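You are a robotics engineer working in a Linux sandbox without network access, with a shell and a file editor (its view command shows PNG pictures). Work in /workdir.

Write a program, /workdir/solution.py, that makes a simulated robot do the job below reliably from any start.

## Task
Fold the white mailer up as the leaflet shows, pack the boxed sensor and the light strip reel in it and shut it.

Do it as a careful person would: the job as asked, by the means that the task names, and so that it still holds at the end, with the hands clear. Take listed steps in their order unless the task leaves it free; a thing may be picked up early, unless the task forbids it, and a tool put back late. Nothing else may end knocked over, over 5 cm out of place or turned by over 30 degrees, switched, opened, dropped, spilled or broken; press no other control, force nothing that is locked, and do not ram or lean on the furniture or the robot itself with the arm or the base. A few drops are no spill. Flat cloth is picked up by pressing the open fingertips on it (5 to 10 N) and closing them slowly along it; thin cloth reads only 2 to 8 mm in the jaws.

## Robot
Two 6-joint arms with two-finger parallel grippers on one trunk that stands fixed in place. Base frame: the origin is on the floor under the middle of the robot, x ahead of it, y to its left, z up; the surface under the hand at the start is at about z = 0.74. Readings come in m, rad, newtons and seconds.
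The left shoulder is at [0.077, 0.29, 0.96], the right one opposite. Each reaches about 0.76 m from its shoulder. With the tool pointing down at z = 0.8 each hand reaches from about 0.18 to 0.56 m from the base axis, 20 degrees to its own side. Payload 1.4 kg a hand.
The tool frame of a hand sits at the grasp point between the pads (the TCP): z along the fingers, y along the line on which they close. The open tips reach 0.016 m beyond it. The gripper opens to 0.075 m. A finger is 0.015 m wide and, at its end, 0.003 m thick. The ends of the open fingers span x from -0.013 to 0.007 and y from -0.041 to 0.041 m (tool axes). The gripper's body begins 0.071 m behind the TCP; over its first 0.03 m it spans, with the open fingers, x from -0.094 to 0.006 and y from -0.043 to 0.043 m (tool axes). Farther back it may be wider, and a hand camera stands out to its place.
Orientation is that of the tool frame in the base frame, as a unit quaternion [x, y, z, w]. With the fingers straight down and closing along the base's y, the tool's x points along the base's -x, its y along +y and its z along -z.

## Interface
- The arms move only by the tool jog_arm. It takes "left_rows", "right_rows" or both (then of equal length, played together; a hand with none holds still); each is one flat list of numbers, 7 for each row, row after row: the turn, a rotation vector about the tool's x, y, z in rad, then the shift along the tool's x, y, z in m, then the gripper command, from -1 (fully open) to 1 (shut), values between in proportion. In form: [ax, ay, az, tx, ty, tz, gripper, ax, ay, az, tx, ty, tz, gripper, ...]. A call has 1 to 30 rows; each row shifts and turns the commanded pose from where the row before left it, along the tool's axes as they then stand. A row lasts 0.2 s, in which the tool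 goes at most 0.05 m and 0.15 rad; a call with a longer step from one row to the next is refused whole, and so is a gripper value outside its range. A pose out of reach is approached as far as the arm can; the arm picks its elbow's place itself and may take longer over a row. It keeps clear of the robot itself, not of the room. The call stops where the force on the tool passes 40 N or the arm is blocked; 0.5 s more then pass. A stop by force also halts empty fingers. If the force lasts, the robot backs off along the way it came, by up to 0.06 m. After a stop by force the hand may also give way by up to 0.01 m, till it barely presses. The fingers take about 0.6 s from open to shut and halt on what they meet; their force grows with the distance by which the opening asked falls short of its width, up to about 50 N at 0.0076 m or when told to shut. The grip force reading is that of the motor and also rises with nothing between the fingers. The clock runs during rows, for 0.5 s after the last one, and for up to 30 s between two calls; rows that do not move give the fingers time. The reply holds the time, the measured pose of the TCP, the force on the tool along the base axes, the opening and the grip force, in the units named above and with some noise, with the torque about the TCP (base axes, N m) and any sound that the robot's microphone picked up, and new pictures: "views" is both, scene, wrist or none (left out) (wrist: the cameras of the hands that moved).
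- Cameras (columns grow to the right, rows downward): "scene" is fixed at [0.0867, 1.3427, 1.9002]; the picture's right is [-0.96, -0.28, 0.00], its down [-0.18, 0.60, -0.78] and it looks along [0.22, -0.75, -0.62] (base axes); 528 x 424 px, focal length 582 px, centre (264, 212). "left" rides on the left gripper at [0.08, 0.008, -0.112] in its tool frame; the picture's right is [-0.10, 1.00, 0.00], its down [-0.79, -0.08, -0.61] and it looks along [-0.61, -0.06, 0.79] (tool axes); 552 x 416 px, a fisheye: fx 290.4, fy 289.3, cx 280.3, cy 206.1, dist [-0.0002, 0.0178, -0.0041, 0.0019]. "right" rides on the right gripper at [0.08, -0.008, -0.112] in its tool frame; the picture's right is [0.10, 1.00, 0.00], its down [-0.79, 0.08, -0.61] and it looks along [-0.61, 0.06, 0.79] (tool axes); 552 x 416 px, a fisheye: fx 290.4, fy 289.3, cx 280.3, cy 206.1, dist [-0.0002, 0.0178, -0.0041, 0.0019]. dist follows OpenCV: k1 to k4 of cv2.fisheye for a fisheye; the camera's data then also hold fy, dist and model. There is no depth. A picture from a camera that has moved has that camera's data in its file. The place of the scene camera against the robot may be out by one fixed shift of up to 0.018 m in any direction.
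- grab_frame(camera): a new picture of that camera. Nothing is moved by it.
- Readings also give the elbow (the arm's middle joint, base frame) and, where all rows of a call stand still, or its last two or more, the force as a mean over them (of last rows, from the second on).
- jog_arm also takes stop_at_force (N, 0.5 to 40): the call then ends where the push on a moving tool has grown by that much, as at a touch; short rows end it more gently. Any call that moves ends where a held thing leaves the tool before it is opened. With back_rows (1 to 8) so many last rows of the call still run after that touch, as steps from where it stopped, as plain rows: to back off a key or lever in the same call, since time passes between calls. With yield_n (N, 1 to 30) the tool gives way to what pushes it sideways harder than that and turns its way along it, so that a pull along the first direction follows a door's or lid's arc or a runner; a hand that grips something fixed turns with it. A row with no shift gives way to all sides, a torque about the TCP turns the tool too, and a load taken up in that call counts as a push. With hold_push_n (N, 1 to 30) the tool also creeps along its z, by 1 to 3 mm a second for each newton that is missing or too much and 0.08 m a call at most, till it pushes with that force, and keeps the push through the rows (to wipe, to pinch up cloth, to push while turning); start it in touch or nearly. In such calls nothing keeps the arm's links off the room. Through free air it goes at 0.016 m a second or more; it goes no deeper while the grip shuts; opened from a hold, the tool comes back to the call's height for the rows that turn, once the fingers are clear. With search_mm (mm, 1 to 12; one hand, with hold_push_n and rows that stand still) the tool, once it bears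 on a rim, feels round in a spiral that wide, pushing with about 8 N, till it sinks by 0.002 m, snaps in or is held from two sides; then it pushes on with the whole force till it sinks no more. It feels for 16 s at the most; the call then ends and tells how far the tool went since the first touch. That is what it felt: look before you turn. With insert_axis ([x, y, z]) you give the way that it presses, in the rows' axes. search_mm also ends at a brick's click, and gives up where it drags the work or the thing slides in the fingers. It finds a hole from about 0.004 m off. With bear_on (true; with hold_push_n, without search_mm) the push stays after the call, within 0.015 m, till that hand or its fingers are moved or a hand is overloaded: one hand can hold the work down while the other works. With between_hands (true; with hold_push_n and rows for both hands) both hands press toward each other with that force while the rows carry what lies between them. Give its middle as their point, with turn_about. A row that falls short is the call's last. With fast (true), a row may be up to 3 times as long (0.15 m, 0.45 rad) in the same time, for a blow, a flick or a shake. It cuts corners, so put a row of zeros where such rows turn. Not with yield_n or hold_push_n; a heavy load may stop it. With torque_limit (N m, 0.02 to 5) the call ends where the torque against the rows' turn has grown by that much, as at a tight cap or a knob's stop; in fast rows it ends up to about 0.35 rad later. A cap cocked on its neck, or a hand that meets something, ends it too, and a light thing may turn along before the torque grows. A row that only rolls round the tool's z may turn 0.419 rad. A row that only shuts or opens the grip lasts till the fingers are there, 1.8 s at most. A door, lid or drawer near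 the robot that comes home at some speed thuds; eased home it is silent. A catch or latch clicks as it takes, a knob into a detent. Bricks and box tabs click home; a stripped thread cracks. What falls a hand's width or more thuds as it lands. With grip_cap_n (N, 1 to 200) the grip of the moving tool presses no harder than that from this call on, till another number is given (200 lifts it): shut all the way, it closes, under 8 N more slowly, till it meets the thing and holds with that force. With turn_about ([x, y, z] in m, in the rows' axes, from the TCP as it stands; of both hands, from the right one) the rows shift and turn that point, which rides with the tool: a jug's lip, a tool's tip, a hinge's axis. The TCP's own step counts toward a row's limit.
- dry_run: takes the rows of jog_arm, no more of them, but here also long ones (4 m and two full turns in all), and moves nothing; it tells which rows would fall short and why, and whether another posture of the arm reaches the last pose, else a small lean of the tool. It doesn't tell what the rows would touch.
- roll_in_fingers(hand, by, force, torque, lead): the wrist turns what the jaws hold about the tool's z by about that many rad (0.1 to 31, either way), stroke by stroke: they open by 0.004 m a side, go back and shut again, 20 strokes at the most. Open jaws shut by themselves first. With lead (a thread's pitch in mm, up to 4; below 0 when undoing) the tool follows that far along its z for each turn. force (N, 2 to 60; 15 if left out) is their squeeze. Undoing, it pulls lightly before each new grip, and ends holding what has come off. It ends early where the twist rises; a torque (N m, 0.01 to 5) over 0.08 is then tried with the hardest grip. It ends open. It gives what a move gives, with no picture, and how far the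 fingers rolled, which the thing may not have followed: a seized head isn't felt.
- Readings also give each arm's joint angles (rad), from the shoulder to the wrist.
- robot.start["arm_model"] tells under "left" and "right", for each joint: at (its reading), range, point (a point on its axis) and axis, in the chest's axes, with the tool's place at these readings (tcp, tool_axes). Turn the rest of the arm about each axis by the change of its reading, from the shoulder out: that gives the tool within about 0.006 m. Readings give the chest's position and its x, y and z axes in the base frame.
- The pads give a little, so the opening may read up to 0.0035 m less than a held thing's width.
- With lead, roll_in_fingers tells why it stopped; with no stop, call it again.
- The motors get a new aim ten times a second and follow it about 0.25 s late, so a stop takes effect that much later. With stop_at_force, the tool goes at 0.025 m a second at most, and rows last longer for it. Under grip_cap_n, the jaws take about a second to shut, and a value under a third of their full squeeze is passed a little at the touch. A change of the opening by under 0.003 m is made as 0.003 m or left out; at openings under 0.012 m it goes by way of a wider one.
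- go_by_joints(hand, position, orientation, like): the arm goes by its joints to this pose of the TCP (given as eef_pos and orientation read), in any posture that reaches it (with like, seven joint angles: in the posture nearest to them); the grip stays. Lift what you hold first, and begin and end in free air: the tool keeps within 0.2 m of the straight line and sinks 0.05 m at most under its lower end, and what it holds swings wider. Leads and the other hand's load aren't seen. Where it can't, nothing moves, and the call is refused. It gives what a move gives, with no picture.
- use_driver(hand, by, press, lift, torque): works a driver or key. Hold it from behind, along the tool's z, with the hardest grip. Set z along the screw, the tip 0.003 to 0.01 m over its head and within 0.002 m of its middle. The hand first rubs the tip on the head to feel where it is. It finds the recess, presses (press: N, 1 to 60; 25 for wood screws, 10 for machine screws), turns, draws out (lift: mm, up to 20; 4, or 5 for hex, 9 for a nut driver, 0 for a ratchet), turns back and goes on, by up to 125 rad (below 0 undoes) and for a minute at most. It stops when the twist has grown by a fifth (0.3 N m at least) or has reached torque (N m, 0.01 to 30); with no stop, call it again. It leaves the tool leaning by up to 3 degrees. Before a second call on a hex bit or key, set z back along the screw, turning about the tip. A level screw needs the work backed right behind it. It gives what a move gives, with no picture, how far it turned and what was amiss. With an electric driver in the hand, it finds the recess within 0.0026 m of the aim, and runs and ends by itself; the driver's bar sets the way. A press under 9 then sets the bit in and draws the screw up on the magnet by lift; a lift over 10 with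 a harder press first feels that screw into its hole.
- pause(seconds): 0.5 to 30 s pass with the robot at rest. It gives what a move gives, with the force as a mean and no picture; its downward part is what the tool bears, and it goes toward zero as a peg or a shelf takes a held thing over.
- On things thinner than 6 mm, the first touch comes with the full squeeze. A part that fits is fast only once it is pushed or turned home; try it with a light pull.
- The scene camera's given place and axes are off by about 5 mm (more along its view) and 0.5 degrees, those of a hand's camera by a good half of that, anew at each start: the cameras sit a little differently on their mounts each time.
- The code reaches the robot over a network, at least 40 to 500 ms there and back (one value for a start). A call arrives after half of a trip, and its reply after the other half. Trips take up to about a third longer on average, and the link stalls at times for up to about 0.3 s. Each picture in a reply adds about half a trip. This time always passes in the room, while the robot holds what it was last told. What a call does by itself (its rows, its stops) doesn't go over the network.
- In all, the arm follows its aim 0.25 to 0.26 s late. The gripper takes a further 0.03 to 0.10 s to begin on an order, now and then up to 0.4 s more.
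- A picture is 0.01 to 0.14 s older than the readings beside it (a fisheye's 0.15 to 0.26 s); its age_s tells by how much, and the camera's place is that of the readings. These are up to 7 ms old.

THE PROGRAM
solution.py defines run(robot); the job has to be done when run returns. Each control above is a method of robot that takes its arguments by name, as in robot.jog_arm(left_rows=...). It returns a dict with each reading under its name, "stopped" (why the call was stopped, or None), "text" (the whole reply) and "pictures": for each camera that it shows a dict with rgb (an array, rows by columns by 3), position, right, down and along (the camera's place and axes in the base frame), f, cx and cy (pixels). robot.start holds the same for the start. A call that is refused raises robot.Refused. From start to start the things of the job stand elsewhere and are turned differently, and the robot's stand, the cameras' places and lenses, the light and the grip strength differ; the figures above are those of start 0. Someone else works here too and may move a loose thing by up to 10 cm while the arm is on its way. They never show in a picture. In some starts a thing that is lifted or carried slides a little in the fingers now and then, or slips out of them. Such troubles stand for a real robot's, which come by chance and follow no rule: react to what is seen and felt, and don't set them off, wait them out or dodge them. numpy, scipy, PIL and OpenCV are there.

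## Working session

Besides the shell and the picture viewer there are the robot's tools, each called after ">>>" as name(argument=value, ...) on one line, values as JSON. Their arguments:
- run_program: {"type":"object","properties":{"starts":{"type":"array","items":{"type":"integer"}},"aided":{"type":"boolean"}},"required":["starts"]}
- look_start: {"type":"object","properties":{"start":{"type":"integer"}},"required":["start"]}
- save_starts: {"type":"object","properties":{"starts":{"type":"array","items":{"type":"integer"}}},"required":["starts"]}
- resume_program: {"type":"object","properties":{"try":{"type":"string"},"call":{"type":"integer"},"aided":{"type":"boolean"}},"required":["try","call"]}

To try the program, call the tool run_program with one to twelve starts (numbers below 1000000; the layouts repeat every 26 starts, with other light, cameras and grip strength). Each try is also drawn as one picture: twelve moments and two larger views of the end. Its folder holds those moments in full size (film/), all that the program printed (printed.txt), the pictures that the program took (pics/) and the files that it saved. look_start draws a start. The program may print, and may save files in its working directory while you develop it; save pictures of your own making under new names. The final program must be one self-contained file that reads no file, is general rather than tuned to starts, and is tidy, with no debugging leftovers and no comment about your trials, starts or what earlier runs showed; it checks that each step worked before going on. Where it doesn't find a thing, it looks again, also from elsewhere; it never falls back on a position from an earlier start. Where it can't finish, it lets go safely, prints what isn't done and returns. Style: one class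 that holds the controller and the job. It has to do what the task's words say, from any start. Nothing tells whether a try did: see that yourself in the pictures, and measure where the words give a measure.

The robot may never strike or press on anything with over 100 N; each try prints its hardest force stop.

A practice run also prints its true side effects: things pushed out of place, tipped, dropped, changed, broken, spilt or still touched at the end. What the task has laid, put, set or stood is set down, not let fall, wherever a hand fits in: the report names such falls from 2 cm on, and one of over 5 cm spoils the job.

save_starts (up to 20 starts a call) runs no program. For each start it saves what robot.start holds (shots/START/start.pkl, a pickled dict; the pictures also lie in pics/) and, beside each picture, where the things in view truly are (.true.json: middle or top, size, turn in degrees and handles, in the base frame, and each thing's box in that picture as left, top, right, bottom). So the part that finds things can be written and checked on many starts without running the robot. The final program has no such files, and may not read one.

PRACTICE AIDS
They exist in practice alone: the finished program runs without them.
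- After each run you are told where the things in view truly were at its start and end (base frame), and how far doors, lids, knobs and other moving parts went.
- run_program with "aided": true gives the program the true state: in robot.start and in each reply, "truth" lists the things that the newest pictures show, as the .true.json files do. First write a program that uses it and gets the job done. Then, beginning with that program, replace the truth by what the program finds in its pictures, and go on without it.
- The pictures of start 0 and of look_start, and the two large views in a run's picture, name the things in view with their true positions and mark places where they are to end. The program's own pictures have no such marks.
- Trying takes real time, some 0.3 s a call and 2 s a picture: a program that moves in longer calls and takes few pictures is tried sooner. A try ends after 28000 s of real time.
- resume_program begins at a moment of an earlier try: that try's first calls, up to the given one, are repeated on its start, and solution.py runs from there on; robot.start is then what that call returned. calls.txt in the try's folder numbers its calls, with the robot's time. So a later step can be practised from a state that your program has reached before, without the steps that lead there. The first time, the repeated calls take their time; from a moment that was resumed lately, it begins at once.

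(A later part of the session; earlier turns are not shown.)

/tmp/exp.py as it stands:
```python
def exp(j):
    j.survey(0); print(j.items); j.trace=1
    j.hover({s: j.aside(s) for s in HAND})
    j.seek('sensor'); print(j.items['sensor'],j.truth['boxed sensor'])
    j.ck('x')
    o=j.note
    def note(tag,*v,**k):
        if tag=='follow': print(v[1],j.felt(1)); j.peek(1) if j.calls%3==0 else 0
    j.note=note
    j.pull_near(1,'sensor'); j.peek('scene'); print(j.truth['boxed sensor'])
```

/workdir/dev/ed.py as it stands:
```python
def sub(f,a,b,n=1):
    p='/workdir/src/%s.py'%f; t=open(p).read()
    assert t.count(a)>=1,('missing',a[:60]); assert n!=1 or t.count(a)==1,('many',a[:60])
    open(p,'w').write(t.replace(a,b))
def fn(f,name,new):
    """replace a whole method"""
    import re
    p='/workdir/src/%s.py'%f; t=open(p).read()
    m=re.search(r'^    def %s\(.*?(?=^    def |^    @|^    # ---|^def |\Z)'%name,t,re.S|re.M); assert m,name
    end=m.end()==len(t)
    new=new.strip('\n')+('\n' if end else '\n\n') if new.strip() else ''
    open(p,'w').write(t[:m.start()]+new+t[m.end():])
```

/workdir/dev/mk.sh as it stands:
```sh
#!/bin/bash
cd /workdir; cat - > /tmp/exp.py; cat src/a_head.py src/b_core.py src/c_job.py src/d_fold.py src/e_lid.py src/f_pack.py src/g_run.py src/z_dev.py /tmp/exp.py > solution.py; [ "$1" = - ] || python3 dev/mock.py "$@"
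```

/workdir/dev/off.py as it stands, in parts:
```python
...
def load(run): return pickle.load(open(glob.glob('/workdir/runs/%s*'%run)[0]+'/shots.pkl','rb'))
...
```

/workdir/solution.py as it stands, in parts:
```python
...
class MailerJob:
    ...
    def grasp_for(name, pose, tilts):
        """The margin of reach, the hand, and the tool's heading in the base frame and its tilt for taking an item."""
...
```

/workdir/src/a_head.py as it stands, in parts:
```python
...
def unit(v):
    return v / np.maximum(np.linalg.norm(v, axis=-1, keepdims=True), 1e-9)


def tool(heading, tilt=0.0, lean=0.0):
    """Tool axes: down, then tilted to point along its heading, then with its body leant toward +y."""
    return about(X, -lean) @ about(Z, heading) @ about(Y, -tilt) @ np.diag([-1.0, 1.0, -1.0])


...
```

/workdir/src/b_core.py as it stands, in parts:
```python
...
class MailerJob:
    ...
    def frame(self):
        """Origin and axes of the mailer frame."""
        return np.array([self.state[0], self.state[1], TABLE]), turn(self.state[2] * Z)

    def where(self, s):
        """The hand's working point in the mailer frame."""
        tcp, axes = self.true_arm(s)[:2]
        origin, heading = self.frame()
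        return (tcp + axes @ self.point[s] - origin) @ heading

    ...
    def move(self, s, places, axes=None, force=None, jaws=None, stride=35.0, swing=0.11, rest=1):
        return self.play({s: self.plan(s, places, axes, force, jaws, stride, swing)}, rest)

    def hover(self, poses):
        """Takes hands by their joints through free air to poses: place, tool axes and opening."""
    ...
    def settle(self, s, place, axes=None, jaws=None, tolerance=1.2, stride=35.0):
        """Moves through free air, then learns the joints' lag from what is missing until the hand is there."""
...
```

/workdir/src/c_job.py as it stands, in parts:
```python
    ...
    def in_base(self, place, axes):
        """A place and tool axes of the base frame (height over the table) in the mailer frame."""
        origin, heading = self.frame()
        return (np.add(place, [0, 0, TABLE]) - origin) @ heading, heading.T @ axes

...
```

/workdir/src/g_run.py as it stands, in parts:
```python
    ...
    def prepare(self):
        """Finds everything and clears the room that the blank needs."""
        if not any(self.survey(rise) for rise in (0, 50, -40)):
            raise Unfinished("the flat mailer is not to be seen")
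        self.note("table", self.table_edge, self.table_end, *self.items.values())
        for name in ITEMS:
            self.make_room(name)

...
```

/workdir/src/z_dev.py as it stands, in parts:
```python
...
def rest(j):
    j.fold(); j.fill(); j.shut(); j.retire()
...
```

>>> run_program(starts=[15], aided=true)

```text
start 15: the program ran to its end; ended at 42 s after 33 calls; force stops 0; side effects: none; picture: runs/092_start15/film.png
truly, at the start (base frame, m): white mailer middle [0.47, 0.102, 0.741], turned -71.0 degrees; boxed sensor middle [0.68, 0.415, 0.749], turned 106.0 degrees; white mailer inside top [0.474, 0.104, 0.743], turned -71.0 degrees; light strip reel middle [0.435, -0.23, 0.748], turned -29.0 degrees; white mailer right front ear middle [0.425, -0.034, 0.741], turned to -0.0 degrees (shut 90.0, open 0.0); white mailer front wall middle [0.387, 0.074, 0.741], turned to 0.0 degrees (shut 90.0, open 0.0); white mailer right outer wall middle [0.51, -0.016, 0.741], turned to -0.0 degrees (shut 90.0, open 0.0); white mailer right wall top middle [0.521, -0.049, 0.741], turned to 0.0 degrees (shut 90.0, open 0.0); white mailer right inner wall middle [0.532, -0.082, 0.741], turned to 0.0 degrees (shut 90.0, open 0.0); white mailer left front ear middle [0.351, 0.184, 0.741], turned to -0.0 degrees (shut 90.0, open 0.0); white mailer right back ear middle [0.589, 0.021, 0.741], turned to 0.0 degrees (shut 90.0, open 0.0); white mailer left inner wall middle [0.408, 0.286, 0.741], turned to 0.0 degrees (shut 90.0, open 0.0); white mailer back wall middle [0.554, 0.131, 0.741], turned to -0.0 degrees (shut 90.0, open 0.0); white mailer left wall top middle [0.419, 0.254, 0.741], turned to 0.0 degrees (shut 90.0, open 0.0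); white mailer left outer wall middle [0.43, 0.221, 0.741], turned to -0.0 degrees (shut 90.0, open 0.0); white mailer right lid wing middle [0.669, 0.059, 0.741], turned to 0.0 degrees (shut 90.0, open 0.0)
truly, at the end (base frame, m): white mailer middle [0.47, 0.102, 0.741], turned -71.0 degrees; boxed sensor middle [0.68, 0.415, 0.749], turned 106.0 degrees; white mailer inside top [0.474, 0.104, 0.743], turned -71.0 degrees; light strip reel middle [0.435, -0.23, 0.748], turned -29.0 degrees; white mailer left lid wing middle [0.602, 0.258, 0.741], turned to 0.0 degrees (shut 90.0, open 0.0); white mailer left back ear middle [0.515, 0.239, 0.741], turned to 0.0 degrees (shut 90.0, open 0.0); white mailer left inner wall middle [0.408, 0.286, 0.741], turned to 0.0 degrees (shut 90.0, open 0.0); white mailer left wall top middle [0.419, 0.254, 0.741], turned to 0.0 degrees (shut 90.0, open 0.0); white mailer left outer wall middle [0.43, 0.221, 0.741], turned to -0.0 degrees (shut 90.0, open 0.0); white mailer lid middle [0.635, 0.158, 0.741], turned to -0.0 degrees (shut 90.0, open 0.0); white mailer back wall middle [0.554, 0.131, 0.741], turned to -0.0 degrees (shut 90.0, open 0.0); white mailer tuck flap middle [0.714, 0.185, 0.741], turned to -0.0 degrees (shut 90.0, open 0.0); white mailer left front ear middle [0.351, 0.184, 0.741], turned to -0.0 degrees (shut 90.0, open 0.0); white mailer front wall middle [0.387, 0.074, 0.741], turned to 0.0 degrees (shut 90.0, open 0.0); white mailer right lid wing middle [0.669, 0.059, 0.741], turned to 0.0 degrees (shut 90.0, open 0.0); white mailer right back ear middle [0.589, 0.021, 0.741], turned to 0.0 degrees (shut 90.0, open 0.0)
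truly, parts that move: white mailer right front ear turns from 90 (shut) to 0 (open) degrees: -0 at the start, -0 to -0 on the way, -0 at the end; white mailer front wall turns from 90 (shut) to 0 (open) degrees: 0 at the start, 0 to 0 on the way, 0 at the end; white mailer right outer wall turns from 90 (shut) to 0 (open) degrees: -0 at the start, -0 to -0 on the way, -0 at the end; white mailer right wall top turns from 90 (shut) to 0 (open) degrees: 0 at the start, 0 to 0 on the way, 0 at the end; white mailer right inner wall turns from 90 (shut) to 0 (open) degrees: 0 at the start, 0 to 0 on the way, 0 at the end; white mailer left front ear turns from 90 (shut) to 0 (open) degrees: -0 at the start, -0 to -0 on the way, -0 at the end; white mailer right back ear turns from 90 (shut) to 0 (open) degrees: 0 at the start, 0 to 0 on the way, 0 at the end; white mailer left inner wall turns from 90 (shut) to 0 (open) degrees: 0 at the start, 0 to 0 on the way, 0 at the end
{'sensor': array([660. , 416. ,  -1.3]), 'reel': array([ 422., -228.,    0.])}
[664.  414.   -1.3] {'name': 'boxed sensor', 'centre': [0.68, 0.415, 0.749], 'size': [0.08, 0.05, 0.019], 'yaw': 106.0, 'tilt': 0, 'foot_top_z': [0.74, 0.759]}
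== CK x 16 26.6
[4.3 0.7 4.3] [ 2.4 -0.3  7.1]
  #9 peek  | 454 102 19.0 d [16 -2] 0.0
[14.6 -0.8 21.7] [ 5.6 -1.2  2.2]
[15.4 -1.2 20.5] [ 4.4 -0.   1.5]
  #10 peek  | 454 102 19.0 d [16 -2] 0.0
[18.2 -1.4 19.9] [ 2.9 -0.5  0. ]
[19.1 -1.6 19.1] [ 3.5  0.3 -1.3]
  #11 peek  | 454 102 19.0 d [16 -2] 0.0
[12.  -0.7 11.3] [ 3.   0.9 -2.2]
[ 9.1 -0.5  8.1] [ 2.3  0.7 -1.9]
  #12 peek  | 454 102 19.0 d [16 -2] 0.0
  #13 peek  | 454 102 19.0 d [16 -2] 0.0
{'name': 'boxed sensor', 'centre': [0.68, 0.415, 0.749], 'size': [0.08, 0.05, 0.019], 'yaw': 106.0, 'tilt': 0, 'foot_top_z': [0.74, 0.759]}
DONE
```

```bash
cd /workdir; python3 - <<'E'
import json,numpy as np
src=open('solution.py').read(); G={}; exec(src,G); J=G['MailerJob']
for st in range(26):
    try: TH={t['name']:t for c in('scene','left','right') for t in json.load(open('shots/%d/pics/000_%s.true.json'%(st,c)))['things']}
    except Exception as e: print(st,'none'); continue
    o=[]
    for n,k in(('sensor','boxed sensor'),('reel','light strip reel')):
        if k not in TH: o.append('-'); continue
        p=np.array([TH[k]['centre'][0]*1000,TH[k]['centre'][1]*1000,np.radians((TH[k]['yaw']+90)%180-90)*(n=='sensor')])
        m=J.grasp_for(n,p,(32,15,0,-15)); o.append('%s %4.0f %4.0f %4.0f d%3.0f m%.2f'%(n[0],p[0],p[1],np.degrees(p[2]),np.hypot(p[0]-60,abs(p[1])-300),m[0]))
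    print(st,' | '.join(o))
E
```

```text
0 s  363  357  -19 d308 m0.31 | r  363 -216    0 d314 m0.32
1 s  395  417   38 d355 m0.32 | r  539 -174   -0 d495 m0.35
2 s  460  468    9 d434 m0.35 | r  370 -217    0 d321 m0.32
3 s  419  330   76 d360 m0.31 | r  519 -440   -0 d480 m0.35
4 s  489  388  -31 d438 m0.33 | r  567 -333    0 d508 m0.35
5 s  532  317   10 d472 m0.34 | r  424 -330    0 d365 m0.33
6 s  568  343   40 d510 m0.33 | r  471 -476    0 d447 m0.35
7 s  465  333  -42 d406 m0.33 | r  523 -264   -0 d464 m0.35
8 s  414  385  -81 d364 m0.27 | r  306 -225   -0 d257 m0.31
9 s  343  439   88 d315 m0.31 | r  330 -237    0 d277 m0.31
10 s  484  180  -70 d441 m0.31 | r  245 -411    0 d216 m0.09
11 s  352  436    5 d322 m0.31 | r  461 -386    0 d410 m0.35
12 s  432  296    0 d372 m0.35 | r  419 -330   -0 d360 m0.33
13 s  550  281  -51 d490 m0.32 | r  523 -411    0 d476 m0.35
14 s  324  305  -61 d264 m0.30 | r  360 -313    0 d300 m0.32
15 s  680  415  -74 d631 m-1.17 | r  435 -230   -0 d381 m0.35
16 s  337  268  -75 d279 m0.31 | r  392 -277   -0 d333 m0.33
17 s  303  343   52 d247 m0.26 | r  490 -305   -0 d430 m0.35
18 s  322  382  -32 d275 m0.27 | r  247 -312    0 d187 m0.10
19 s  486  329   54 d427 m0.32 | r  357 -430    0 d324 m0.32
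20 s  400  355  -26 d344 m0.31 | r  322 -364   -0 d270 m0.31
21 s  357  393  -70 d311 m0.28 | r  326 -184    0 d290 m0.31
22 s  542  495  -48 d520 m0.33 | r  432 -324    0 d373 m0.35
23 s  361  411   -6 d321 m0.31 | r  400 -319    0 d341 m0.33
24 s  253  402   78 d218 m0.12 | r  263 -265   -0 d206 m0.20
25 s  403  407  -26 d359 m0.31 | r  484 -231   -0 d430 m0.35
```

```bash
cd /workdir; python3 - <<'E'
exec(open('/workdir/dev/ed.py').read())
fn('f_pack','pull_near','''
    def pull_near(self, s, name):
        """Hooks the fingertips behind an item that is too far to take, and slides it toward the shoulder."""
        x, y, turned = self.items[name]
        heading = np.arctan2(y - 300 * s, x - 60)
        extent = abs(np.array([np.cos(turned - heading), np.sin(turned - heading)])) @ [40, 25] if name == "sensor" else 28
        middle, axes = self.in_base((x, y, 9), tool(np.degrees(heading), 48))
        away = unit(axes[:, 2] * [1, 1, 0])
        self.hover({s: (middle + 60 * Z, axes, 30)})
        self.settle(s, middle + (extent + 17) * away + [[0, 0, 25], [0, 0, 0]], tolerance=3, stride=15)
        self.move(s, middle - 90 * away, stride=10)
        self.items[name][:2] = (self.frame()[0] + self.frame()[1] @ (self.where(s) - (extent + 10) * away))[:2]
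        self.move(s, self.where(s) + 15 * away + [[0, 0, 10], [0, 0, 80]])
''')
E
dev/mk.sh 15 <<'E' 2>&1 | head -20
SILENT=True
def exp(j):
    j.prepare(); rest(j)
E
```

```text
== make_room('sensor') t=4 [470. 102.] 
== make_room('reel') t=42 [470. 102.] 
== fold_front t=64 [470. 102.] 
shovel:1004 r Rfe=5 Ri=3
shovel:1006 r Rfe=5 Ri=1
== fold_back t=237 [404.   0.] 
start_back:1127 r cmdhand=3
shovel:1004 l Lw=2 Li=3
shovel:1006 l Lw=2 Li=1
fold_back:1151 l Lw=3
== fold_ears(-1) t=320 [404.   0.] 
fold_back_ear:1179 r Rbe=4 Rw=1
fold_back_ear:1181 r Rw=1
fold_front_ear:1209 r Rw=1 LID=2
== fold_ears(1) t=367 [404.   0.] 
fold_back_ear:1179 l Lbe=3 Lw=1
fold_back_ear:1181 l Lw=1
fold_front_ear:1206 l Lw=5
fold_front_ear:1209 l Lw=1 LID=2
== fold_side(-1) t=414 [404.   0.] 
```

>>> run_program(starts=[27,30,34,41,44,48,36,50], aided=true)

```text
start 27: the program ran to its end; ended at 727 s after 474 calls; force stops 0; side effects: kit mailer left back ear is still touched; picture: runs/093_start27/film.png
truly, at the start (base frame, m): white mailer middle [0.456, 0.085, 0.741], turned -97.0 degrees; boxed sensor middle [0.395, 0.417, 0.749], turned -142.0 degrees; white mailer inside top [0.46, 0.084, 0.743], turned -97.0 degrees; light strip reel middle [0.539, -0.174, 0.748], turned -31.0 degrees; white mailer left front ear middle [0.383, 0.209, 0.741], turned to -0.0 degrees (shut 90.0, open 0.0); white mailer front wall middle [0.369, 0.095, 0.741], turned to 0.0 degrees (shut 90.0, open 0.0); white mailer left outer wall middle [0.47, 0.209, 0.741], turned to -0.0 degrees (shut 90.0, open 0.0); white mailer left wall top middle [0.474, 0.244, 0.741], turned to 0.0 degrees (shut 90.0, open 0.0); white mailer right front ear middle [0.356, -0.019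, 0.741], turned to -0.0 degrees (shut 90.0, open 0.0); white mailer left inner wall middle [0.478, 0.278, 0.741], turned to 0.0 degrees (shut 90.0, open 0.0); white mailer right outer wall middle [0.441, -0.039, 0.741], turned to -0.0 degrees (shut 90.0, open 0.0); white mailer left back ear middle [0.555, 0.189, 0.741], turned to 0.0 degrees (shut 90.0, open 0.0); white mailer back wall middle [0.543, 0.075, 0.741], turned to -0.0 degrees (shut 90.0, open 0.0); white mailer right wall top middle [0.437, -0.074, 0.741], turned to 0.0 degrees (shut 90.0, open 0.0); white mailer right inner wall middle [0.433, -0.108, 0.741], turned to 0.0 degrees (shut 90.0, open 0.0); white mailer right back ear middle [0.528, -0.039, 0.741], turned to 0.0 degrees (shut 90.0, open 0.0)
truly, at the end (base frame, m): white mailer middle [0.397, 0.005, 0.741], turned -94.0 degrees; boxed sensor middle [0.395, 0.417, 0.749], turned -142.0 degrees; white mailer inside top [0.401, 0.005, 0.743], turned -94.0 degrees; light strip reel middle [0.497, -0.363, 0.748], turned -31.0 degrees; white mailer left back ear middle [0.437, 0.09, 0.772], turned to 96.2 degrees (shut 90.0, open 0.0); white mailer left front ear middle [0.373, 0.099, 0.772], turned to 85.7 degrees (shut 90.0, open 0.0); white mailer left outer wall middle [0.407, 0.13, 0.742], turned to 0.5 degrees (shut 90.0, open 0.0); white mailer left wall top middle [0.41, 0.165, 0.742], turned to 0.6 degrees (shut 90.0, open 0.0); white mailer left lid wing middle [0.463, 0.106, 0.86], turned to 4.4 degrees (shut 90.0, open 0.0); white mailer back wall middle [0.455, 0.001, 0.773], turned to 88.5 degrees (shut 90.0, open 0.0); white mailer front wall middle [0.341, 0.01, 0.773], turned to 90.3 degrees (shut 90.0, open 0.0); white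 mailer left inner wall middle [0.412, 0.197, 0.754], turned to 21.2 degrees (shut 90.0, open 0.0); white mailer lid middle [0.457, 0.001, 0.859], turned to 0.2 degrees (shut 90.0, open 0.0); white mailer right wall top middle [0.387, -0.127, 0.794], turned to 33.4 degrees (shut 90.0, open 0.0); white mailer right inner wall middle [0.389, -0.098, 0.806], turned to 79.9 degrees (shut 90.0, open 0.0); white mailer right lid wing middle [0.449, -0.104, 0.86], turned to -1.4 degrees (shut 90.0, open 0.0)
truly, parts that move: white mailer left front ear turns from 90 (shut) to 0 (open) degrees: -0 at the start, -76.4 to 156.7 on the way, 85.7 at the end; white mailer front wall turns from 90 (shut) to 0 (open) degrees: 0 at the start, 0 to 160.6 on the way, 90.3 at the end; white mailer left outer wall turns from 90 (shut) to 0 (open) degrees: -0 at the start, -0.1 to 2.5 on the way, 0.5 at the end; white mailer left wall top turns from 90 (shut) to 0 (open) degrees: 0 at the start, -0.6 to 0.7 on the way, 0.6 at the end; white mailer right front ear turns from 90 (shut) to 0 (open) degrees: -0 at the start, -76.4 to 156.4 on the way, 87 at the end; white mailer left inner wall turns from 90 (shut) to 0 (open) degrees: 0 at the start, 0 to 49.2 on the way, 21.2 at the end; white mailer right outer wall turns from 90 (shut) to 0 (open) degrees: -0 at the start, -8.1 to 90.5 on the way, 51.4 at the end; white mailer left back ear turns from 90 (shut) to 0 (open) degrees: 0 at the start, -7.1 to 143 on the way, 96.2 at the end
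UNFINISHED the tabs of the right side do not click home | looks failed 0

start 30: the program ran to its end; ended at 874 s after 643 calls; force stops 1, the hardest at 40 N; side effects: kit mailer right side is still touched; kit mailer right inner is still touched; picture: runs/093_start30/film.png
truly, at the start (base frame, m): white mailer middle [0.518, 0.034, 0.741], turned 135.0 degrees; boxed sensor middle [0.489, 0.388, 0.749], turned 149.0 degrees; white mailer inside top [0.515, 0.031, 0.743], turned 135.0 degrees; light strip reel middle [0.567, -0.333, 0.748], turned 26.0 degrees; white mailer tuck flap middle [0.336, -0.148, 0.741], turned to -0.0 degrees (shut 90.0, open 0.0); white mailer left lid wing middle [0.468, -0.164, 0.741], turned to 0.0 degrees (shut 90.0, open 0.0); white mailer right inner wall middle [0.381, 0.171, 0.741], turned to 0.0 degrees (shut 90.0, open 0.0); white mailer lid middle [0.394, -0.089, 0.741], turned to -0.0 degrees (shut 90.0, open 0.0)
truly, at the end (base frame, m): white mailer middle [0.403, -0.008, 0.741], turned -90.0 degrees; boxed sensor middle [0.489, 0.388, 0.749], turned 149.0 degrees; white mailer inside top [0.407, -0.008, 0.743], turned -90.0 degrees; light strip reel middle [0.567, -0.333, 0.748], turned 26.0 degrees; white mailer right front ear middle [0.371, -0.098, 0.772], turned to 89.9 degrees (shut 90.0, open 0.0); white mailer right outer wall middle [0.402, -0.101, 0.773], turned to 90.3 degrees (shut 90.0, open 0.0); white mailer right inner wall middle [0.402, -0.095, 0.773], turned to 87.1 degrees (shut 90.0, open 0.0); white mailer right wall top middle [0.402, -0.097, 0.804], turned to 93.3 degrees (shut 90.0, open 0.0); white mailer right back ear middle [0.435, -0.098, 0.772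], turned to 89.9 degrees (shut 90.0, open 0.0); white mailer front wall middle [0.346, -0.008, 0.773], turned to 89.8 degrees (shut 90.0, open 0.0); white mailer right lid wing middle [0.464, -0.113, 0.86], turned to -0.2 degrees (shut 90.0, open 0.0); white mailer back wall middle [0.46, -0.008, 0.773], turned to 88.1 degrees (shut 90.0, open 0.0); white mailer left wall top middle [0.403, 0.125, 0.794], turned to 33.1 degrees (shut 90.0, open 0.0); white mailer lid middle [0.464, -0.008, 0.859], turned to -0.7 degrees (shut 90.0, open 0.0); white mailer left inner wall middle [0.403, 0.096, 0.806], turned to 80.1 degrees (shut 90.0, open 0.0); white mailer left lid wing middle [0.461, 0.097, 0.86], turned to 6.3 degrees (shut 90.0, open 0.0)
truly, parts that move: white mailer tuck flap turns from 90 (shut) to 0 (open) degrees: -0 at the start, -0 to 0.1 on the way, 0 at the end; white mailer left lid wing turns from 90 (shut) to 0 (open) degrees: 0 at the start, -6 to 47.3 on the way, 6.3 at the end; white mailer right inner wall turns from 90 (shut) to 0 (open) degrees: 0 at the start, 0 to 111 on the way, 87.1 at the end; white mailer lid turns from 90 (shut) to 0 (open) degrees: -0 at the start, -1 to 14.1 on the way, -0.7 at the end; white mailer right wall top turns from 90 (shut) to 0 (open) degrees: 0 at the start, -3.7 to 94.1 on the way, 93.3 at the end; white mailer right outer wall turns from 90 (shut) to 0 (open) degrees: -0 at the start, -8.3 to 90.4 on the way, 90.3 at the end; white mailer right back ear turns from 90 (shut) to 0 (open) degrees: 0 at the start, -6.1 to 137.5 on the way, 89.9 at the end; white mailer right lid wing turns from 90 (shut) to 0 (open) degrees: 0 at the start, -0.2 to 0.1 on the way, -0.2 at the end
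UNFINISHED the tabs of the left side do not click home | looks failed 0

start 34: the program ran to its end; ended at 873 s after 544 calls; force stops 0; side effects: kit mailer left back ear is still touched; picture: runs/093_start34/film.png
truly, at the start (base frame, m): white mailer middle [0.467, 0.102, 0.741], turned -159.0 degrees; boxed sensor middle [0.415, 0.385, 0.749], turned 99.0 degrees; white mailer inside top [0.468, 0.099, 0.743], turned -159.0 degrees; light strip reel middle [0.306, -0.226, 0.748], turned -51.0 degrees; white mailer right inner wall middle [0.286, 0.032, 0.741], turned to 0.0 degrees (shut 90.0, open 0.0); white mailer right wall top middle [0.318, 0.045, 0.741], turned to 0.0 degrees (shut 90.0, open 0.0); white mailer right outer wall middle [0.35, 0.057, 0.741], turned to -0.0 degrees (shut 90.0, open 0.0); white mailer right back ear middle [0.391, -0.02, 0.741], turned to 0.0 degrees (shut 90.0, open 0.0); white mailer right lid wing middle [0.432, -0.099, 0.741], turned to 0.0 degrees (shut 90.0, open 0.0); white mailer right front ear middle [0.329, 0.142, 0.741], turned to -0.0 degrees (shut 90.0, open 0.0); white mailer front wall middle [0.435, 0.184, 0.741], turned to 0.0 degrees (shut 90.0, open 0.0); white mailer back wall middle [0.499, 0.02, 0.741], turned to -0.0 degrees (shut 90.0, open 0.0); white mailer lid middle [0.53, -0.06, 0.741], turned to -0.0 degrees (shut 90.0, open 0.0); white mailer left front ear middle [0.543, 0.225, 0.741], turned to -0.0 degrees (shut 90.0, open 0.0); white mailer tuck flap middle [0.56, -0.137, 0.741], turned to -0.0 degrees (shut 90.0, open 0.0); white mailer left outer wall middle [0.584, 0.147, 0.741], turned to -0.0 degrees (shut 90.0, open 0.0)
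truly, at the end (base frame, m): white mailer middle [0.404, 0.009, 0.741], turned -90.0 degrees; boxed sensor middle [0.415, 0.385, 0.749], turned 99.0 degrees; light strip reel middle [0.365, -0.359, 0.748], turned -126.0 degrees; white mailer left back ear middle [0.435, 0.098, 0.772], turned to 92.7 degrees (shut 90.0, open 0.0); white mailer left front ear middle [0.371, 0.101, 0.772], turned to 85.2 degrees (shut 90.0, open 0.0); white mailer left outer wall middle [0.404, 0.134, 0.742], turned to 0.3 degrees (shut 90.0, open 0.0); white mailer left wall top middle [0.403, 0.169, 0.742], turned to 0.9 degrees (shut 90.0, open 0.0); white mailer left lid wing middle [0.459, 0.114, 0.86], turned to 6.5 degrees (shut 90.0, open 0.0); white mailer back wall middle [0.46, 0.009, 0.773], turned to 90.0 degrees (shut 90.0, open 0.0); white mailer front wall middle [0.347, 0.009, 0.773], turned to 88.6 degrees (shut 90.0, open 0.0); white mailer left inner wall middle [0.403, 0.201, 0.753], turned to 19.9 degrees (shut 90.0, open 0.0); white mailer lid middle [0.462, 0.009, 0.859], turned to -1.3 degrees (shut 90.0, open 0.0); white mailer right lid wing middle [0.462, -0.096, 0.86], turned to -0.5 degrees (shut 90.0, open 0.0); white mailer right wall top middle [0.404, -0.081, 0.806], turned to 69.7 degrees (shut 90.0, open 0.0); white mailer right inner wall middle [0.404, -0.077, 0.776], turned to 108.2 degrees (shut 90.0, open 0.0); white mailer right outer wall middle [0.404, -0.084, 0.773], turned to 89.8 degrees (shut 90.0, open 0.0)
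truly, parts that move: white mailer right inner wall turns from 90 (shut) to 0 (open) degrees: 0 at the start, 0 to 111.2 on the way, 108.2 at the end; white mailer right wall top turns from 90 (shut) to 0 (open) degrees: 0 at the start, -0.9 to 98.4 on the way, 69.7 at the end; white mailer right outer wall turns from 90 (shut) to 0 (open) degrees: -0 at the start, -7.6 to 90.4 on the way, 89.8 at the end; white mailer right back ear turns from 90 (shut) to 0 (open) degrees: 0 at the start, -6 to 140.2 on the way, 89.6 at the end; white mailer right lid wing turns from 90 (shut) to 0 (open) degrees: 0 at the start, -0.5 to 0 on the way, -0.5 at the end; white mailer right front ear turns from 90 (shut) to 0 (open) degrees: -0 at the start, -69.9 to 155.7 on the way, 89.5 at the end; white mailer front wall turns from 90 (shut) to 0 (open) degrees: 0 at the start, 0 to 158.8 on the way, 88.6 at the end; white mailer back wall turns from 90 (shut) to 0 (open) degrees: -0 at the start, -0.1 to 91.4 on the way, 90 at the end
UNFINISHED the tabs of the right side do not click home | looks failed 0

start 41: the program ran to its end; ended at 561 s after 372 calls; force stops 0; side effects: kit mailer right side is still touched; picture: runs/093_start41/film.png
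truly, at the start (base frame, m): white mailer middle [0.47, 0.102, 0.741], turned -71.0 degrees; boxed sensor middle [0.68, 0.415, 0.749], turned 106.0 degrees; white mailer inside top [0.474, 0.104, 0.743], turned -71.0 degrees; light strip reel middle [0.435, -0.23, 0.748], turned -29.0 degrees; white mailer left inner wall middle [0.408, 0.286, 0.741], turned to 0.0 degrees (shut 90.0, open 0.0); white mailer left wall top middle [0.419, 0.254, 0.741], turned to 0.0 degrees (shut 90.0, open 0.0); white mailer left outer wall middle [0.43, 0.221, 0.741], turned to -0.0 degrees (shut 90.0, open 0.0); white mailer left front ear middle [0.351, 0.184, 0.741], turned to -0.0 degrees (shut 90.0, open 0.0); white mailer left back ear middle [0.515, 0.239, 0.741], turned to 0.0 degrees (shut 90.0, open 0.0)
truly, at the end (base frame, m): white mailer middle [0.382, -0.01, 0.742], turned -89.0 degrees; boxed sensor middle [0.503, 0.4, 0.749], turned -179.0 degrees; white mailer inside top [0.386, -0.01, 0.743], turned -89.0 degrees; light strip reel middle [0.416, -0.363, 0.748], turned -59.0 degrees; white mailer right wall top middle [0.385, -0.169, 0.742], turned to 1.0 degrees (shut 90.0, open 0.0); white mailer right inner wall middle [0.385, -0.202, 0.751], turned to 17.2 degrees (shut 90.0, open 0.0); white mailer right outer wall middle [0.384, -0.135, 0.741], turned to -0.1 degrees (shut 90.0, open 0.0); white mailer right front ear middle [0.352, -0.102, 0.771], turned to 86.0 degrees (shut 90.0, open 0.0); white mailer right back ear middle [0.433, -0.102, 0.78], turned to 83.1 degrees (shut 90.0, open 0.0); white mailer right lid wing middle [0.498, -0.113, 0.845], turned to 0.0 degrees (shut 90.0, open 0.0); white mailer front wall middle [0.326, -0.011, 0.773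], turned to 90.7 degrees (shut 90.0, open 0.0); white mailer back wall middle [0.454, -0.008, 0.769], turned to 60.5 degrees (shut 90.0, open 0.0); white mailer lid middle [0.496, -0.008, 0.844], turned to 0.4 degrees (shut 90.0, open 0.0); white mailer left front ear middle [0.349, 0.081, 0.771], turned to 86.9 degrees (shut 90.0, open 0.0); white mailer left back ear middle [0.43, 0.084, 0.78], turned to 82.7 degrees (shut 90.0, open 0.0); white mailer tuck flap middle [0.537, -0.007, 0.917], turned to 0.1 degrees (shut 90.0, open 0.0)
truly, parts that move: white mailer left inner wall turns from 90 (shut) to 0 (open) degrees: 0 at the start, 0 to 43.8 on the way, 17.4 at the end; white mailer left wall top turns from 90 (shut) to 0 (open) degrees: 0 at the start, -0.1 to 9.3 on the way, 1 at the end; white mailer left outer wall turns from 90 (shut) to 0 (open) degrees: -0 at the start, -0.6 to 2.3 on the way, -0 at the end; white mailer left front ear turns from 90 (shut) to 0 (open) degrees: -0 at the start, -77.8 to 157.7 on the way, 86.9 at the end; white mailer left back ear turns from 90 (shut) to 0 (open) degrees: 0 at the start, -4.9 to 160.2 on the way, 82.7 at the end; white mailer front wall turns from 90 (shut) to 0 (open) degrees: 0 at the start, 0 to 161 on the way, 90.7 at the end; white mailer right front ear turns from 90 (shut) to 0 (open) degrees: -0 at the start, -77.8 to 156.7 on the way, 86 at the end; white mailer right inner wall turns from 90 (shut) to 0 (open) degrees: 0 at the start, 0 to 43.7 on the way, 17.2 at the end
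UNFINISHED the mailer is not to be seen as it should be | looks failed 4

start 44: the program ran to its end; ended at 726 s after 521 calls; force stops 0; side effects: kit mailer left back ear is still touched; picture: runs/093_start44/film.png
truly, at the start (base frame, m): white mailer middle [0.32, -0.019, 0.741], turned -116.0 degrees; boxed sensor middle [0.322, 0.382, 0.749], turned 148.0 degrees; white mailer inside top [0.323, -0.021, 0.743], turned -116.0 degrees; light strip reel middle [0.247, -0.312, 0.748], turned 42.0 degrees; white mailer right outer wall middle [0.266, -0.132, 0.741], turned to -0.0 degrees (shut 90.0, open 0.0); white mailer right back ear middle [0.348, -0.16, 0.741], turned to 0.0 degrees (shut 90.0, open 0.0); white mailer right wall top middle [0.251, -0.163, 0.741], turned to 0.0 degrees (shut 90.0, open 0.0); white mailer right inner wall middle [0.236, -0.194, 0.741], turned to 0.0 degrees (shut 90.0, open 0.0); white mailer right front ear middle [0.192, -0.085, 0.741], turned to -0.0 degrees (shut 90.0, open 0.0); white mailer right lid wing middle [0.432, -0.19, 0.741], turned to 0.0 degrees (shut 90.0, open 0.0); white mailer back wall middle [0.399, -0.057, 0.741], turned to -0.0 degrees (shut 90.0, open 0.0); white mailer front wall middle [0.241, 0.019, 0.741], turned to 0.0 degrees (shut 90.0, open 0.0); white mailer lid middle [0.477, -0.095, 0.741], turned to -0.0 degrees (shut 90.0, open 0.0); white mailer left back ear middle [0.448, 0.047, 0.741], turned to 0.0 degrees (shut 90.0, open 0.0); white mailer tuck flap middle [0.552, -0.13, 0.741], turned to -0.0 degrees (shut 90.0, open 0.0); white mailer left outer wall middle [0.374, 0.094, 0.741], turned to -0.0 degrees (shut 90.0, open 0.0)
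truly, at the end (base frame, m): white mailer middle [0.413, 0.007, 0.741], turned -94.0 degrees; boxed sensor middle [0.379, 0.382, 0.749], turned -180.0 degrees; white mailer inside top [0.417, 0.007, 0.743], turned -94.0 degrees; light strip reel middle [0.387, -0.362, 0.748], turned 42.0 degrees; white mailer left back ear middle [0.452, 0.092, 0.772], turned to 95.0 degrees (shut 90.0, open 0.0); white mailer left front ear middle [0.387, 0.101, 0.772], turned to 85.8 degrees (shut 90.0, open 0.0); white mailer left outer wall middle [0.422, 0.132, 0.742], turned to 0.5 degrees (shut 90.0, open 0.0); white mailer left wall top middle [0.424, 0.166, 0.742], turned to 0.6 degrees (shut 90.0, open 0.0); white mailer left lid wing middle [0.478, 0.108, 0.86], turned to 4.0 degrees (shut 90.0, open 0.0); white mailer back wall middle [0.471, 0.003, 0.773], turned to 88.4 degrees (shut 90.0, open 0.0); white mailer front wall middle [0.356, 0.011, 0.773], turned to 88.1 degrees (shut 90.0, open 0.0); white mailer left inner wall middle [0.426, 0.199, 0.753], turned to 20.0 degrees (shut 90.0, open 0.0); white mailer lid middle [0.473, 0.003, 0.859], turned to 0.2 degrees (shut 90.0, open 0.0); white mailer right lid wing middle [0.466, -0.102, 0.86], turned to 0.1 degrees (shut 90.0, open 0.0); white mailer right inner wall middle [0.408, -0.079, 0.775], turned to 99.6 degrees (shut 90.0, open 0.0); white mailer right wall top middle [0.407, -0.083, 0.805], turned to 79.7 degrees (shut 90.0, open 0.0)
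truly, parts that move: white mailer right outer wall turns from 90 (shut) to 0 (open) degrees: -0 at the start, -7.1 to 90.4 on the way, 89.6 at the end; white mailer right back ear turns from 90 (shut) to 0 (open) degrees: 0 at the start, -6.7 to 140.1 on the way, 89.5 at the end; white mailer right wall top turns from 90 (shut) to 0 (open) degrees: 0 at the start, 0 to 98.2 on the way, 79.7 at the end; white mailer right inner wall turns from 90 (shut) to 0 (open) degrees: 0 at the start, 0 to 110.8 on the way, 99.6 at the end; white mailer right front ear turns from 90 (shut) to 0 (open) degrees: -0 at the start, -77.3 to 155.9 on the way, 89.5 at the end; white mailer right lid wing turns from 90 (shut) to 0 (open) degrees: 0 at the start, 0 to 0.1 on the way, 0.1 at the end; white mailer back wall turns from 90 (shut) to 0 (open) degrees: -0 at the start, -0 to 89.5 on the way, 88.4 at the end; white mailer front wall turns from 90 (shut) to 0 (open) degrees: 0 at the start, 0 to 160.9 on the way, 88.1 at the end
UNFINISHED the tabs of the right side do not click home | looks failed 0

start 48: the program ran to its end; ended at 774 s after 601 calls; force stops 0; side effects: kit mailer right side is still touched; kit mailer right inner is still touched; picture: runs/093_start48/film.png
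truly, at the start (base frame, m): white mailer middle [0.475, 0.057, 0.741], turned -142.0 degrees; boxed sensor middle [0.542, 0.495, 0.749], turned 132.0 degrees; white mailer inside top [0.477, 0.054, 0.743], turned -142.0 degrees; light strip reel middle [0.433, -0.324, 0.748], turned -136.0 degrees; white mailer right lid wing middle [0.5, -0.145, 0.741], turned to 0.0 degrees (shut 90.0, open 0.0)
truly, at the end (base frame, m): white mailer middle [0.423, 0.002, 0.741], turned -89.0 degrees; boxed sensor middle [0.542, 0.495, 0.749], turned 132.0 degrees; white mailer inside top [0.427, 0.002, 0.743], turned -89.0 degrees; light strip reel middle [0.42, -0.358, 0.748], turned -167.0 degrees; white mailer right front ear middle [0.394, -0.089, 0.772], turned to 89.5 degrees (shut 90.0, open 0.0); white mailer right inner wall middle [0.426, -0.085, 0.773], turned to 88.8 degrees (shut 90.0, open 0.0); white mailer right outer wall middle [0.426, -0.092, 0.773], turned to 89.7 degrees (shut 90.0, open 0.0); white mailer right wall top middle [0.426, -0.088, 0.804], turned to 91.6 degrees (shut 90.0, open 0.0); white mailer right back ear middle [0.458, -0.088, 0.772], turned to 89.5 degrees (shut 90.0, open 0.0); white mailer front wall middle [0.366, 0.0, 0.773], turned to 88.9 degrees (shut 90.0, open 0.0); white mailer right lid wing middle [0.484, -0.102, 0.86], turned to -0.5 degrees (shut 90.0, open 0.0); white mailer back wall middle [0.481, 0.003, 0.773], turned to 88.5 degrees (shut 90.0, open 0.0); white mailer left wall top middle [0.42, 0.134, 0.794], turned to 32.7 degrees (shut 90.0, open 0.0); white mailer lid middle [0.481, 0.003, 0.859], turned to 1.5 degrees (shut 90.0, open 0.0); white mailer left inner wall middle [0.421, 0.106, 0.809], turned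 to 74.6 degrees (shut 90.0, open 0.0); white mailer left lid wing middle [0.478, 0.108, 0.86], turned to 2.5 degrees (shut 90.0, open 0.0)
truly, parts that move: white mailer right lid wing turns from 90 (shut) to 0 (open) degrees: 0 at the start, -0.5 to 0.1 on the way, -0.5 at the end; white mailer right inner wall turns from 90 (shut) to 0 (open) degrees: -0 at the start, -0 to 110.9 on the way, 88.8 at the end; white mailer front wall turns from 90 (shut) to 0 (open) degrees: 0 at the start, 0 to 160.7 on the way, 88.9 at the end; white mailer right front ear turns from 90 (shut) to 0 (open) degrees: -0 at the start, -76.6 to 156.8 on the way, 89.5 at the end; white mailer right wall top turns from 90 (shut) to 0 (open) degrees: -0 at the start, -0.1 to 98.3 on the way, 91.6 at the end; white mailer right back ear turns from 90 (shut) to 0 (open) degrees: 0 at the start, -8 to 141.5 on the way, 89.5 at the end; white mailer right outer wall turns from 90 (shut) to 0 (open) degrees: -0 at the start, -8.1 to 90.4 on the way, 89.7 at the end; white mailer left front ear turns from 90 (shut) to 0 (open) degrees: -0 at the start, -76.6 to 156.8 on the way, 85.9 at the end
UNFINISHED the tabs of the left side do not click home | looks failed 0

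start 36: the program ran to its end; ended at 268 s after 190 calls; force stops 0; side effects: none; picture: runs/093_start36/film.png
truly, at the start (base frame, m): white mailer middle [0.336, -0.157, 0.741], turned -66.0 degrees; boxed sensor middle [0.484, 0.18, 0.749], turned 110.0 degrees; white mailer inside top [0.339, -0.156, 0.743], turned -66.0 degrees; light strip reel middle [0.245, -0.411, 0.748], turned -173.0 degrees; white mailer right front ear middle [0.303, -0.297, 0.741], turned to -0.0 degrees (shut 90.0, open 0.0); white mailer right wall top middle [0.4, -0.303, 0.741], turned to 0.0 degrees (shut 90.0, open 0.0); white mailer right inner wall middle [0.414, -0.335, 0.741], turned to 0.0 degrees (shut 90.0, open 0.0); white mailer right outer wall middle [0.386, -0.271, 0.741], turned to -0.0 degrees (shut 90.0, open 0.0); white mailer front wall middle [0.255, -0.193, 0.741], turned to 0.0 degrees (shut 90.0, open 0.0); white mailer right back ear middle [0.461, -0.227, 0.741], turned to 0.0 degrees (shut 90.0, open 0.0); white mailer back wall middle [0.416, -0.122, 0.741], turned to -0.0 degrees (shut 90.0, open 0.0); white mailer left front ear middle [0.21, -0.087, 0.741], turned to -0.0 degrees (shut 90.0, open 0.0); white mailer right lid wing middle [0.538, -0.183, 0.741], turned to 0.0 degrees (shut 90.0, open 0.0); white mailer left outer wall middle [0.285, -0.043, 0.741], turned to -0.0 degrees (shut 90.0, open 0.0); white mailer lid middle [0.495, -0.087, 0.741], turned to -0.0 degrees (shut 90.0, open 0.0); white mailer left back ear middle [0.368, -0.017, 0.741], turned to 0.0 degrees (shut 90.0, open 0.0)
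truly, at the end (base frame, m): white mailer middle [0.444, -0.132, 0.751], turned -138.0 degrees; boxed sensor middle [0.48, 0.353, 0.749], turned -180.0 degrees; white mailer inside top [0.446, -0.135, 0.752], turned -138.0 degrees; light strip reel middle [0.36, -0.462, 0.748], turned 125.0 degrees; white mailer right front ear middle [0.321, -0.167, 0.79], turned to 6.0 degrees (shut 90.0, open 0.0); white mailer front wall middle [0.405, -0.089, 0.791], turned to 77.5 degrees (shut 90.0, open 0.0); white mailer right outer wall middle [0.351, -0.215, 0.751], turned to 0.3 degrees (shut 90.0, open 0.0); white mailer right wall top middle [0.325, -0.238, 0.751], turned to -0.3 degrees (shut 90.0, open 0.0); white mailer right inner wall middle [0.299, -0.261, 0.751], turned to -0.4 degrees (shut 90.0, open 0.0); white mailer right back ear middle [0.415, -0.272, 0.742], turned to 0.1 degrees (shut 90.0, open 0.0); white mailer left front ear middle [0.491, -0.012, 0.79], turned to -0.9 degrees (shut 90.0, open 0.0); white mailer back wall middle [0.502, -0.197, 0.742], turned to 9.4 degrees (shut 90.0, open 0.0); white mailer right lid wing middle [0.481, -0.331, 0.742], turned to -0.1 degrees (shut 90.0, open 0.0); white mailer left outer wall middle [0.537, -0.048, 0.751], turned to 0.1 degrees (shut 90.0, open 0.0); white mailer lid middle [0.56, -0.261, 0.742], turned to -0.5 degrees (shut 90.0, open 0.0); white mailer left back ear middle [0.587, -0.119, 0.742], turned to 1.3 degrees (shut 90.0, open 0.0)
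truly, parts that move: white mailer right front ear turns from 90 (shut) to 0 (open) degrees: -0 at the start, -5.1 to 51.6 on the way, 6 at the end; white mailer right wall top turns from 90 (shut) to 0 (open) degrees: 0 at the start, -0.3 to 6.6 on the way, -0.3 at the end; white mailer right inner wall turns from 90 (shut) to 0 (open) degrees: 0 at the start, -0.6 to 0.1 on the way, -0.4 at the end; white mailer right outer wall turns from 90 (shut) to 0 (open) degrees: -0 at the start, -8.3 to 0.5 on the way, 0.3 at the end; white mailer front wall turns from 90 (shut) to 0 (open) degrees: 0 at the start, 0 to 137.5 on the way, 77.5 at the end; white mailer right back ear turns from 90 (shut) to 0 (open) degrees: 0 at the start, 0 to 0.3 on the way, 0.1 at the end; white mailer back wall turns from 90 (shut) to 0 (open) degrees: -0 at the start, -0.1 to 31.9 on the way, 9.4 at the end; white mailer left front ear turns from 90 (shut) to 0 (open) degrees: -0 at the start, -5.2 to 2.5 on the way, -0.9 at the end
UNFINISHED the mailer is not to be seen as it should be | looks failed 6

start 50: the program ran to its end; ended at 364 s after 235 calls; force stops 0; side effects: none; picture: runs/093_start50/film.png
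truly, at the start (base frame, m): white mailer middle [0.341, 0.179, 0.741], turned -162.0 degrees; boxed sensor middle [0.253, 0.402, 0.749], turned 78.0 degrees; white mailer inside top [0.342, 0.175, 0.743], turned -162.0 degrees; light strip reel middle [0.263, -0.265, 0.748], turned 138.0 degrees; white mailer front wall middle [0.314, 0.262, 0.741], turned to 0.0 degrees (shut 90.0, open 0.0); white mailer right front ear middle [0.205, 0.226, 0.741], turned to -0.0 degrees (shut 90.0, open 0.0); white mailer right outer wall middle [0.222, 0.14, 0.741], turned to -0.0 degrees (shut 90.0, open 0.0); white mailer left front ear middle [0.423, 0.297, 0.741], turned to -0.0 degrees (shut 90.0, open 0.0); white mailer right wall top middle [0.189, 0.129, 0.741], turned to -0.0 degrees (shut 90.0, open 0.0); white mailer right inner wall middle [0.156, 0.119, 0.741], turned to -0.0 degrees (shut 90.0, open 0.0); white mailer left outer wall middle [0.46, 0.218, 0.741], turned to -0.0 degrees (shut 90.0, open 0.0); white mailer back wall middle [0.368, 0.095, 0.741], turned to -0.0 degrees (shut 90.0, open 0.0); white mailer right back ear middle [0.259, 0.061, 0.741], turned to 0.0 degrees (shut 90.0, open 0.0); white mailer left wall top middle [0.493, 0.229, 0.741], turned to 0.0 degrees (shut 90.0, open 0.0); white mailer left back ear middle [0.477, 0.132, 0.741], turned to 0.0 degrees (shut 90.0, open 0.0); white mailer left inner wall middle [0.525, 0.239, 0.741], turned to 0.0 degrees (shut 90.0, open 0.0)
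truly, at the end (base frame, m): white mailer middle [0.385, 0.002, 0.741], turned -92.0 degrees; boxed sensor middle [0.253, 0.402, 0.749], turned 78.0 degrees; white mailer inside top [0.389, 0.002, 0.743], turned -92.0 degrees; light strip reel middle [0.362, -0.357, 0.748], turned 78.0 degrees; white mailer right front ear middle [0.295, -0.109, 0.751], turned to 22.0 degrees (shut 90.0, open 0.0); white mailer back wall middle [0.473, -0.001, 0.742], turned to 0.0 degrees (shut 90.0, open 0.0); white mailer left outer wall middle [0.388, 0.127, 0.742], turned to 0.0 degrees (shut 90.0, open 0.0); white mailer left back ear middle [0.474, 0.114, 0.742], turned to 0.0 degrees (shut 90.0, open 0.0); white mailer front wall middle [0.297, 0.004, 0.742], turned to 0.0 degrees (shut 90.0, open 0.0); white mailer left wall top middle [0.389, 0.162, 0.742], turned to -0.0 degrees (shut 90.0, open 0.0); white mailer left front ear middle [0.301, 0.119, 0.742], turned to 0.0 degrees (shut 90.0, open 0.0); white mailer right outer wall middle [0.381, -0.123, 0.741], turned to -0.0 degrees (shut 90.0, open 0.0); white mailer left inner wall middle [0.39, 0.196, 0.742], turned to 0.0 degrees (shut 90.0, open 0.0); white mailer right wall top middle [0.38, -0.158, 0.742], turned to 0.1 degrees (shut 90.0, open 0.0); white mailer lid middle [0.559, -0.003, 0.741], turned to -0.0 degrees (shut 90.0, open 0.0); white mailer right back ear middle [0.468, -0.116, 0.742], turned to 0.0 degrees (shut 90.0, open 0.0)
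truly, parts that move: white mailer front wall turns from 90 (shut) to 0 (open) degrees: 0 at the start, 0 to 0 on the way, 0 at the end; white mailer right front ear turns from 90 (shut) to 0 (open) degrees: -0 at the start, -0 to 50.9 on the way, 22 at the end; white mailer right outer wall turns from 90 (shut) to 0 (open) degrees: -0 at the start, -0 to -0 on the way, -0 at the end; white mailer left front ear turns from 90 (shut) to 0 (open) degrees: -0 at the start, -0 to -0 on the way, 0 at the end; white mailer right wall top turns from 90 (shut) to 0 (open) degrees: -0 at the start, -0 to 0.1 on the way, 0.1 at the end; white mailer right inner wall turns from 90 (shut) to 0 (open) degrees: -0 at the start, -0 to -0 on the way, -0 at the end; white mailer left outer wall turns from 90 (shut) to 0 (open) degrees: -0 at the start, -0 to -0 on the way, 0 at the end; white mailer back wall turns from 90 (shut) to 0 (open) degrees: -0 at the start, -0 to -0 on the way, 0 at the end
UNFINISHED the front panel does not keep its fold | looks failed 0
```

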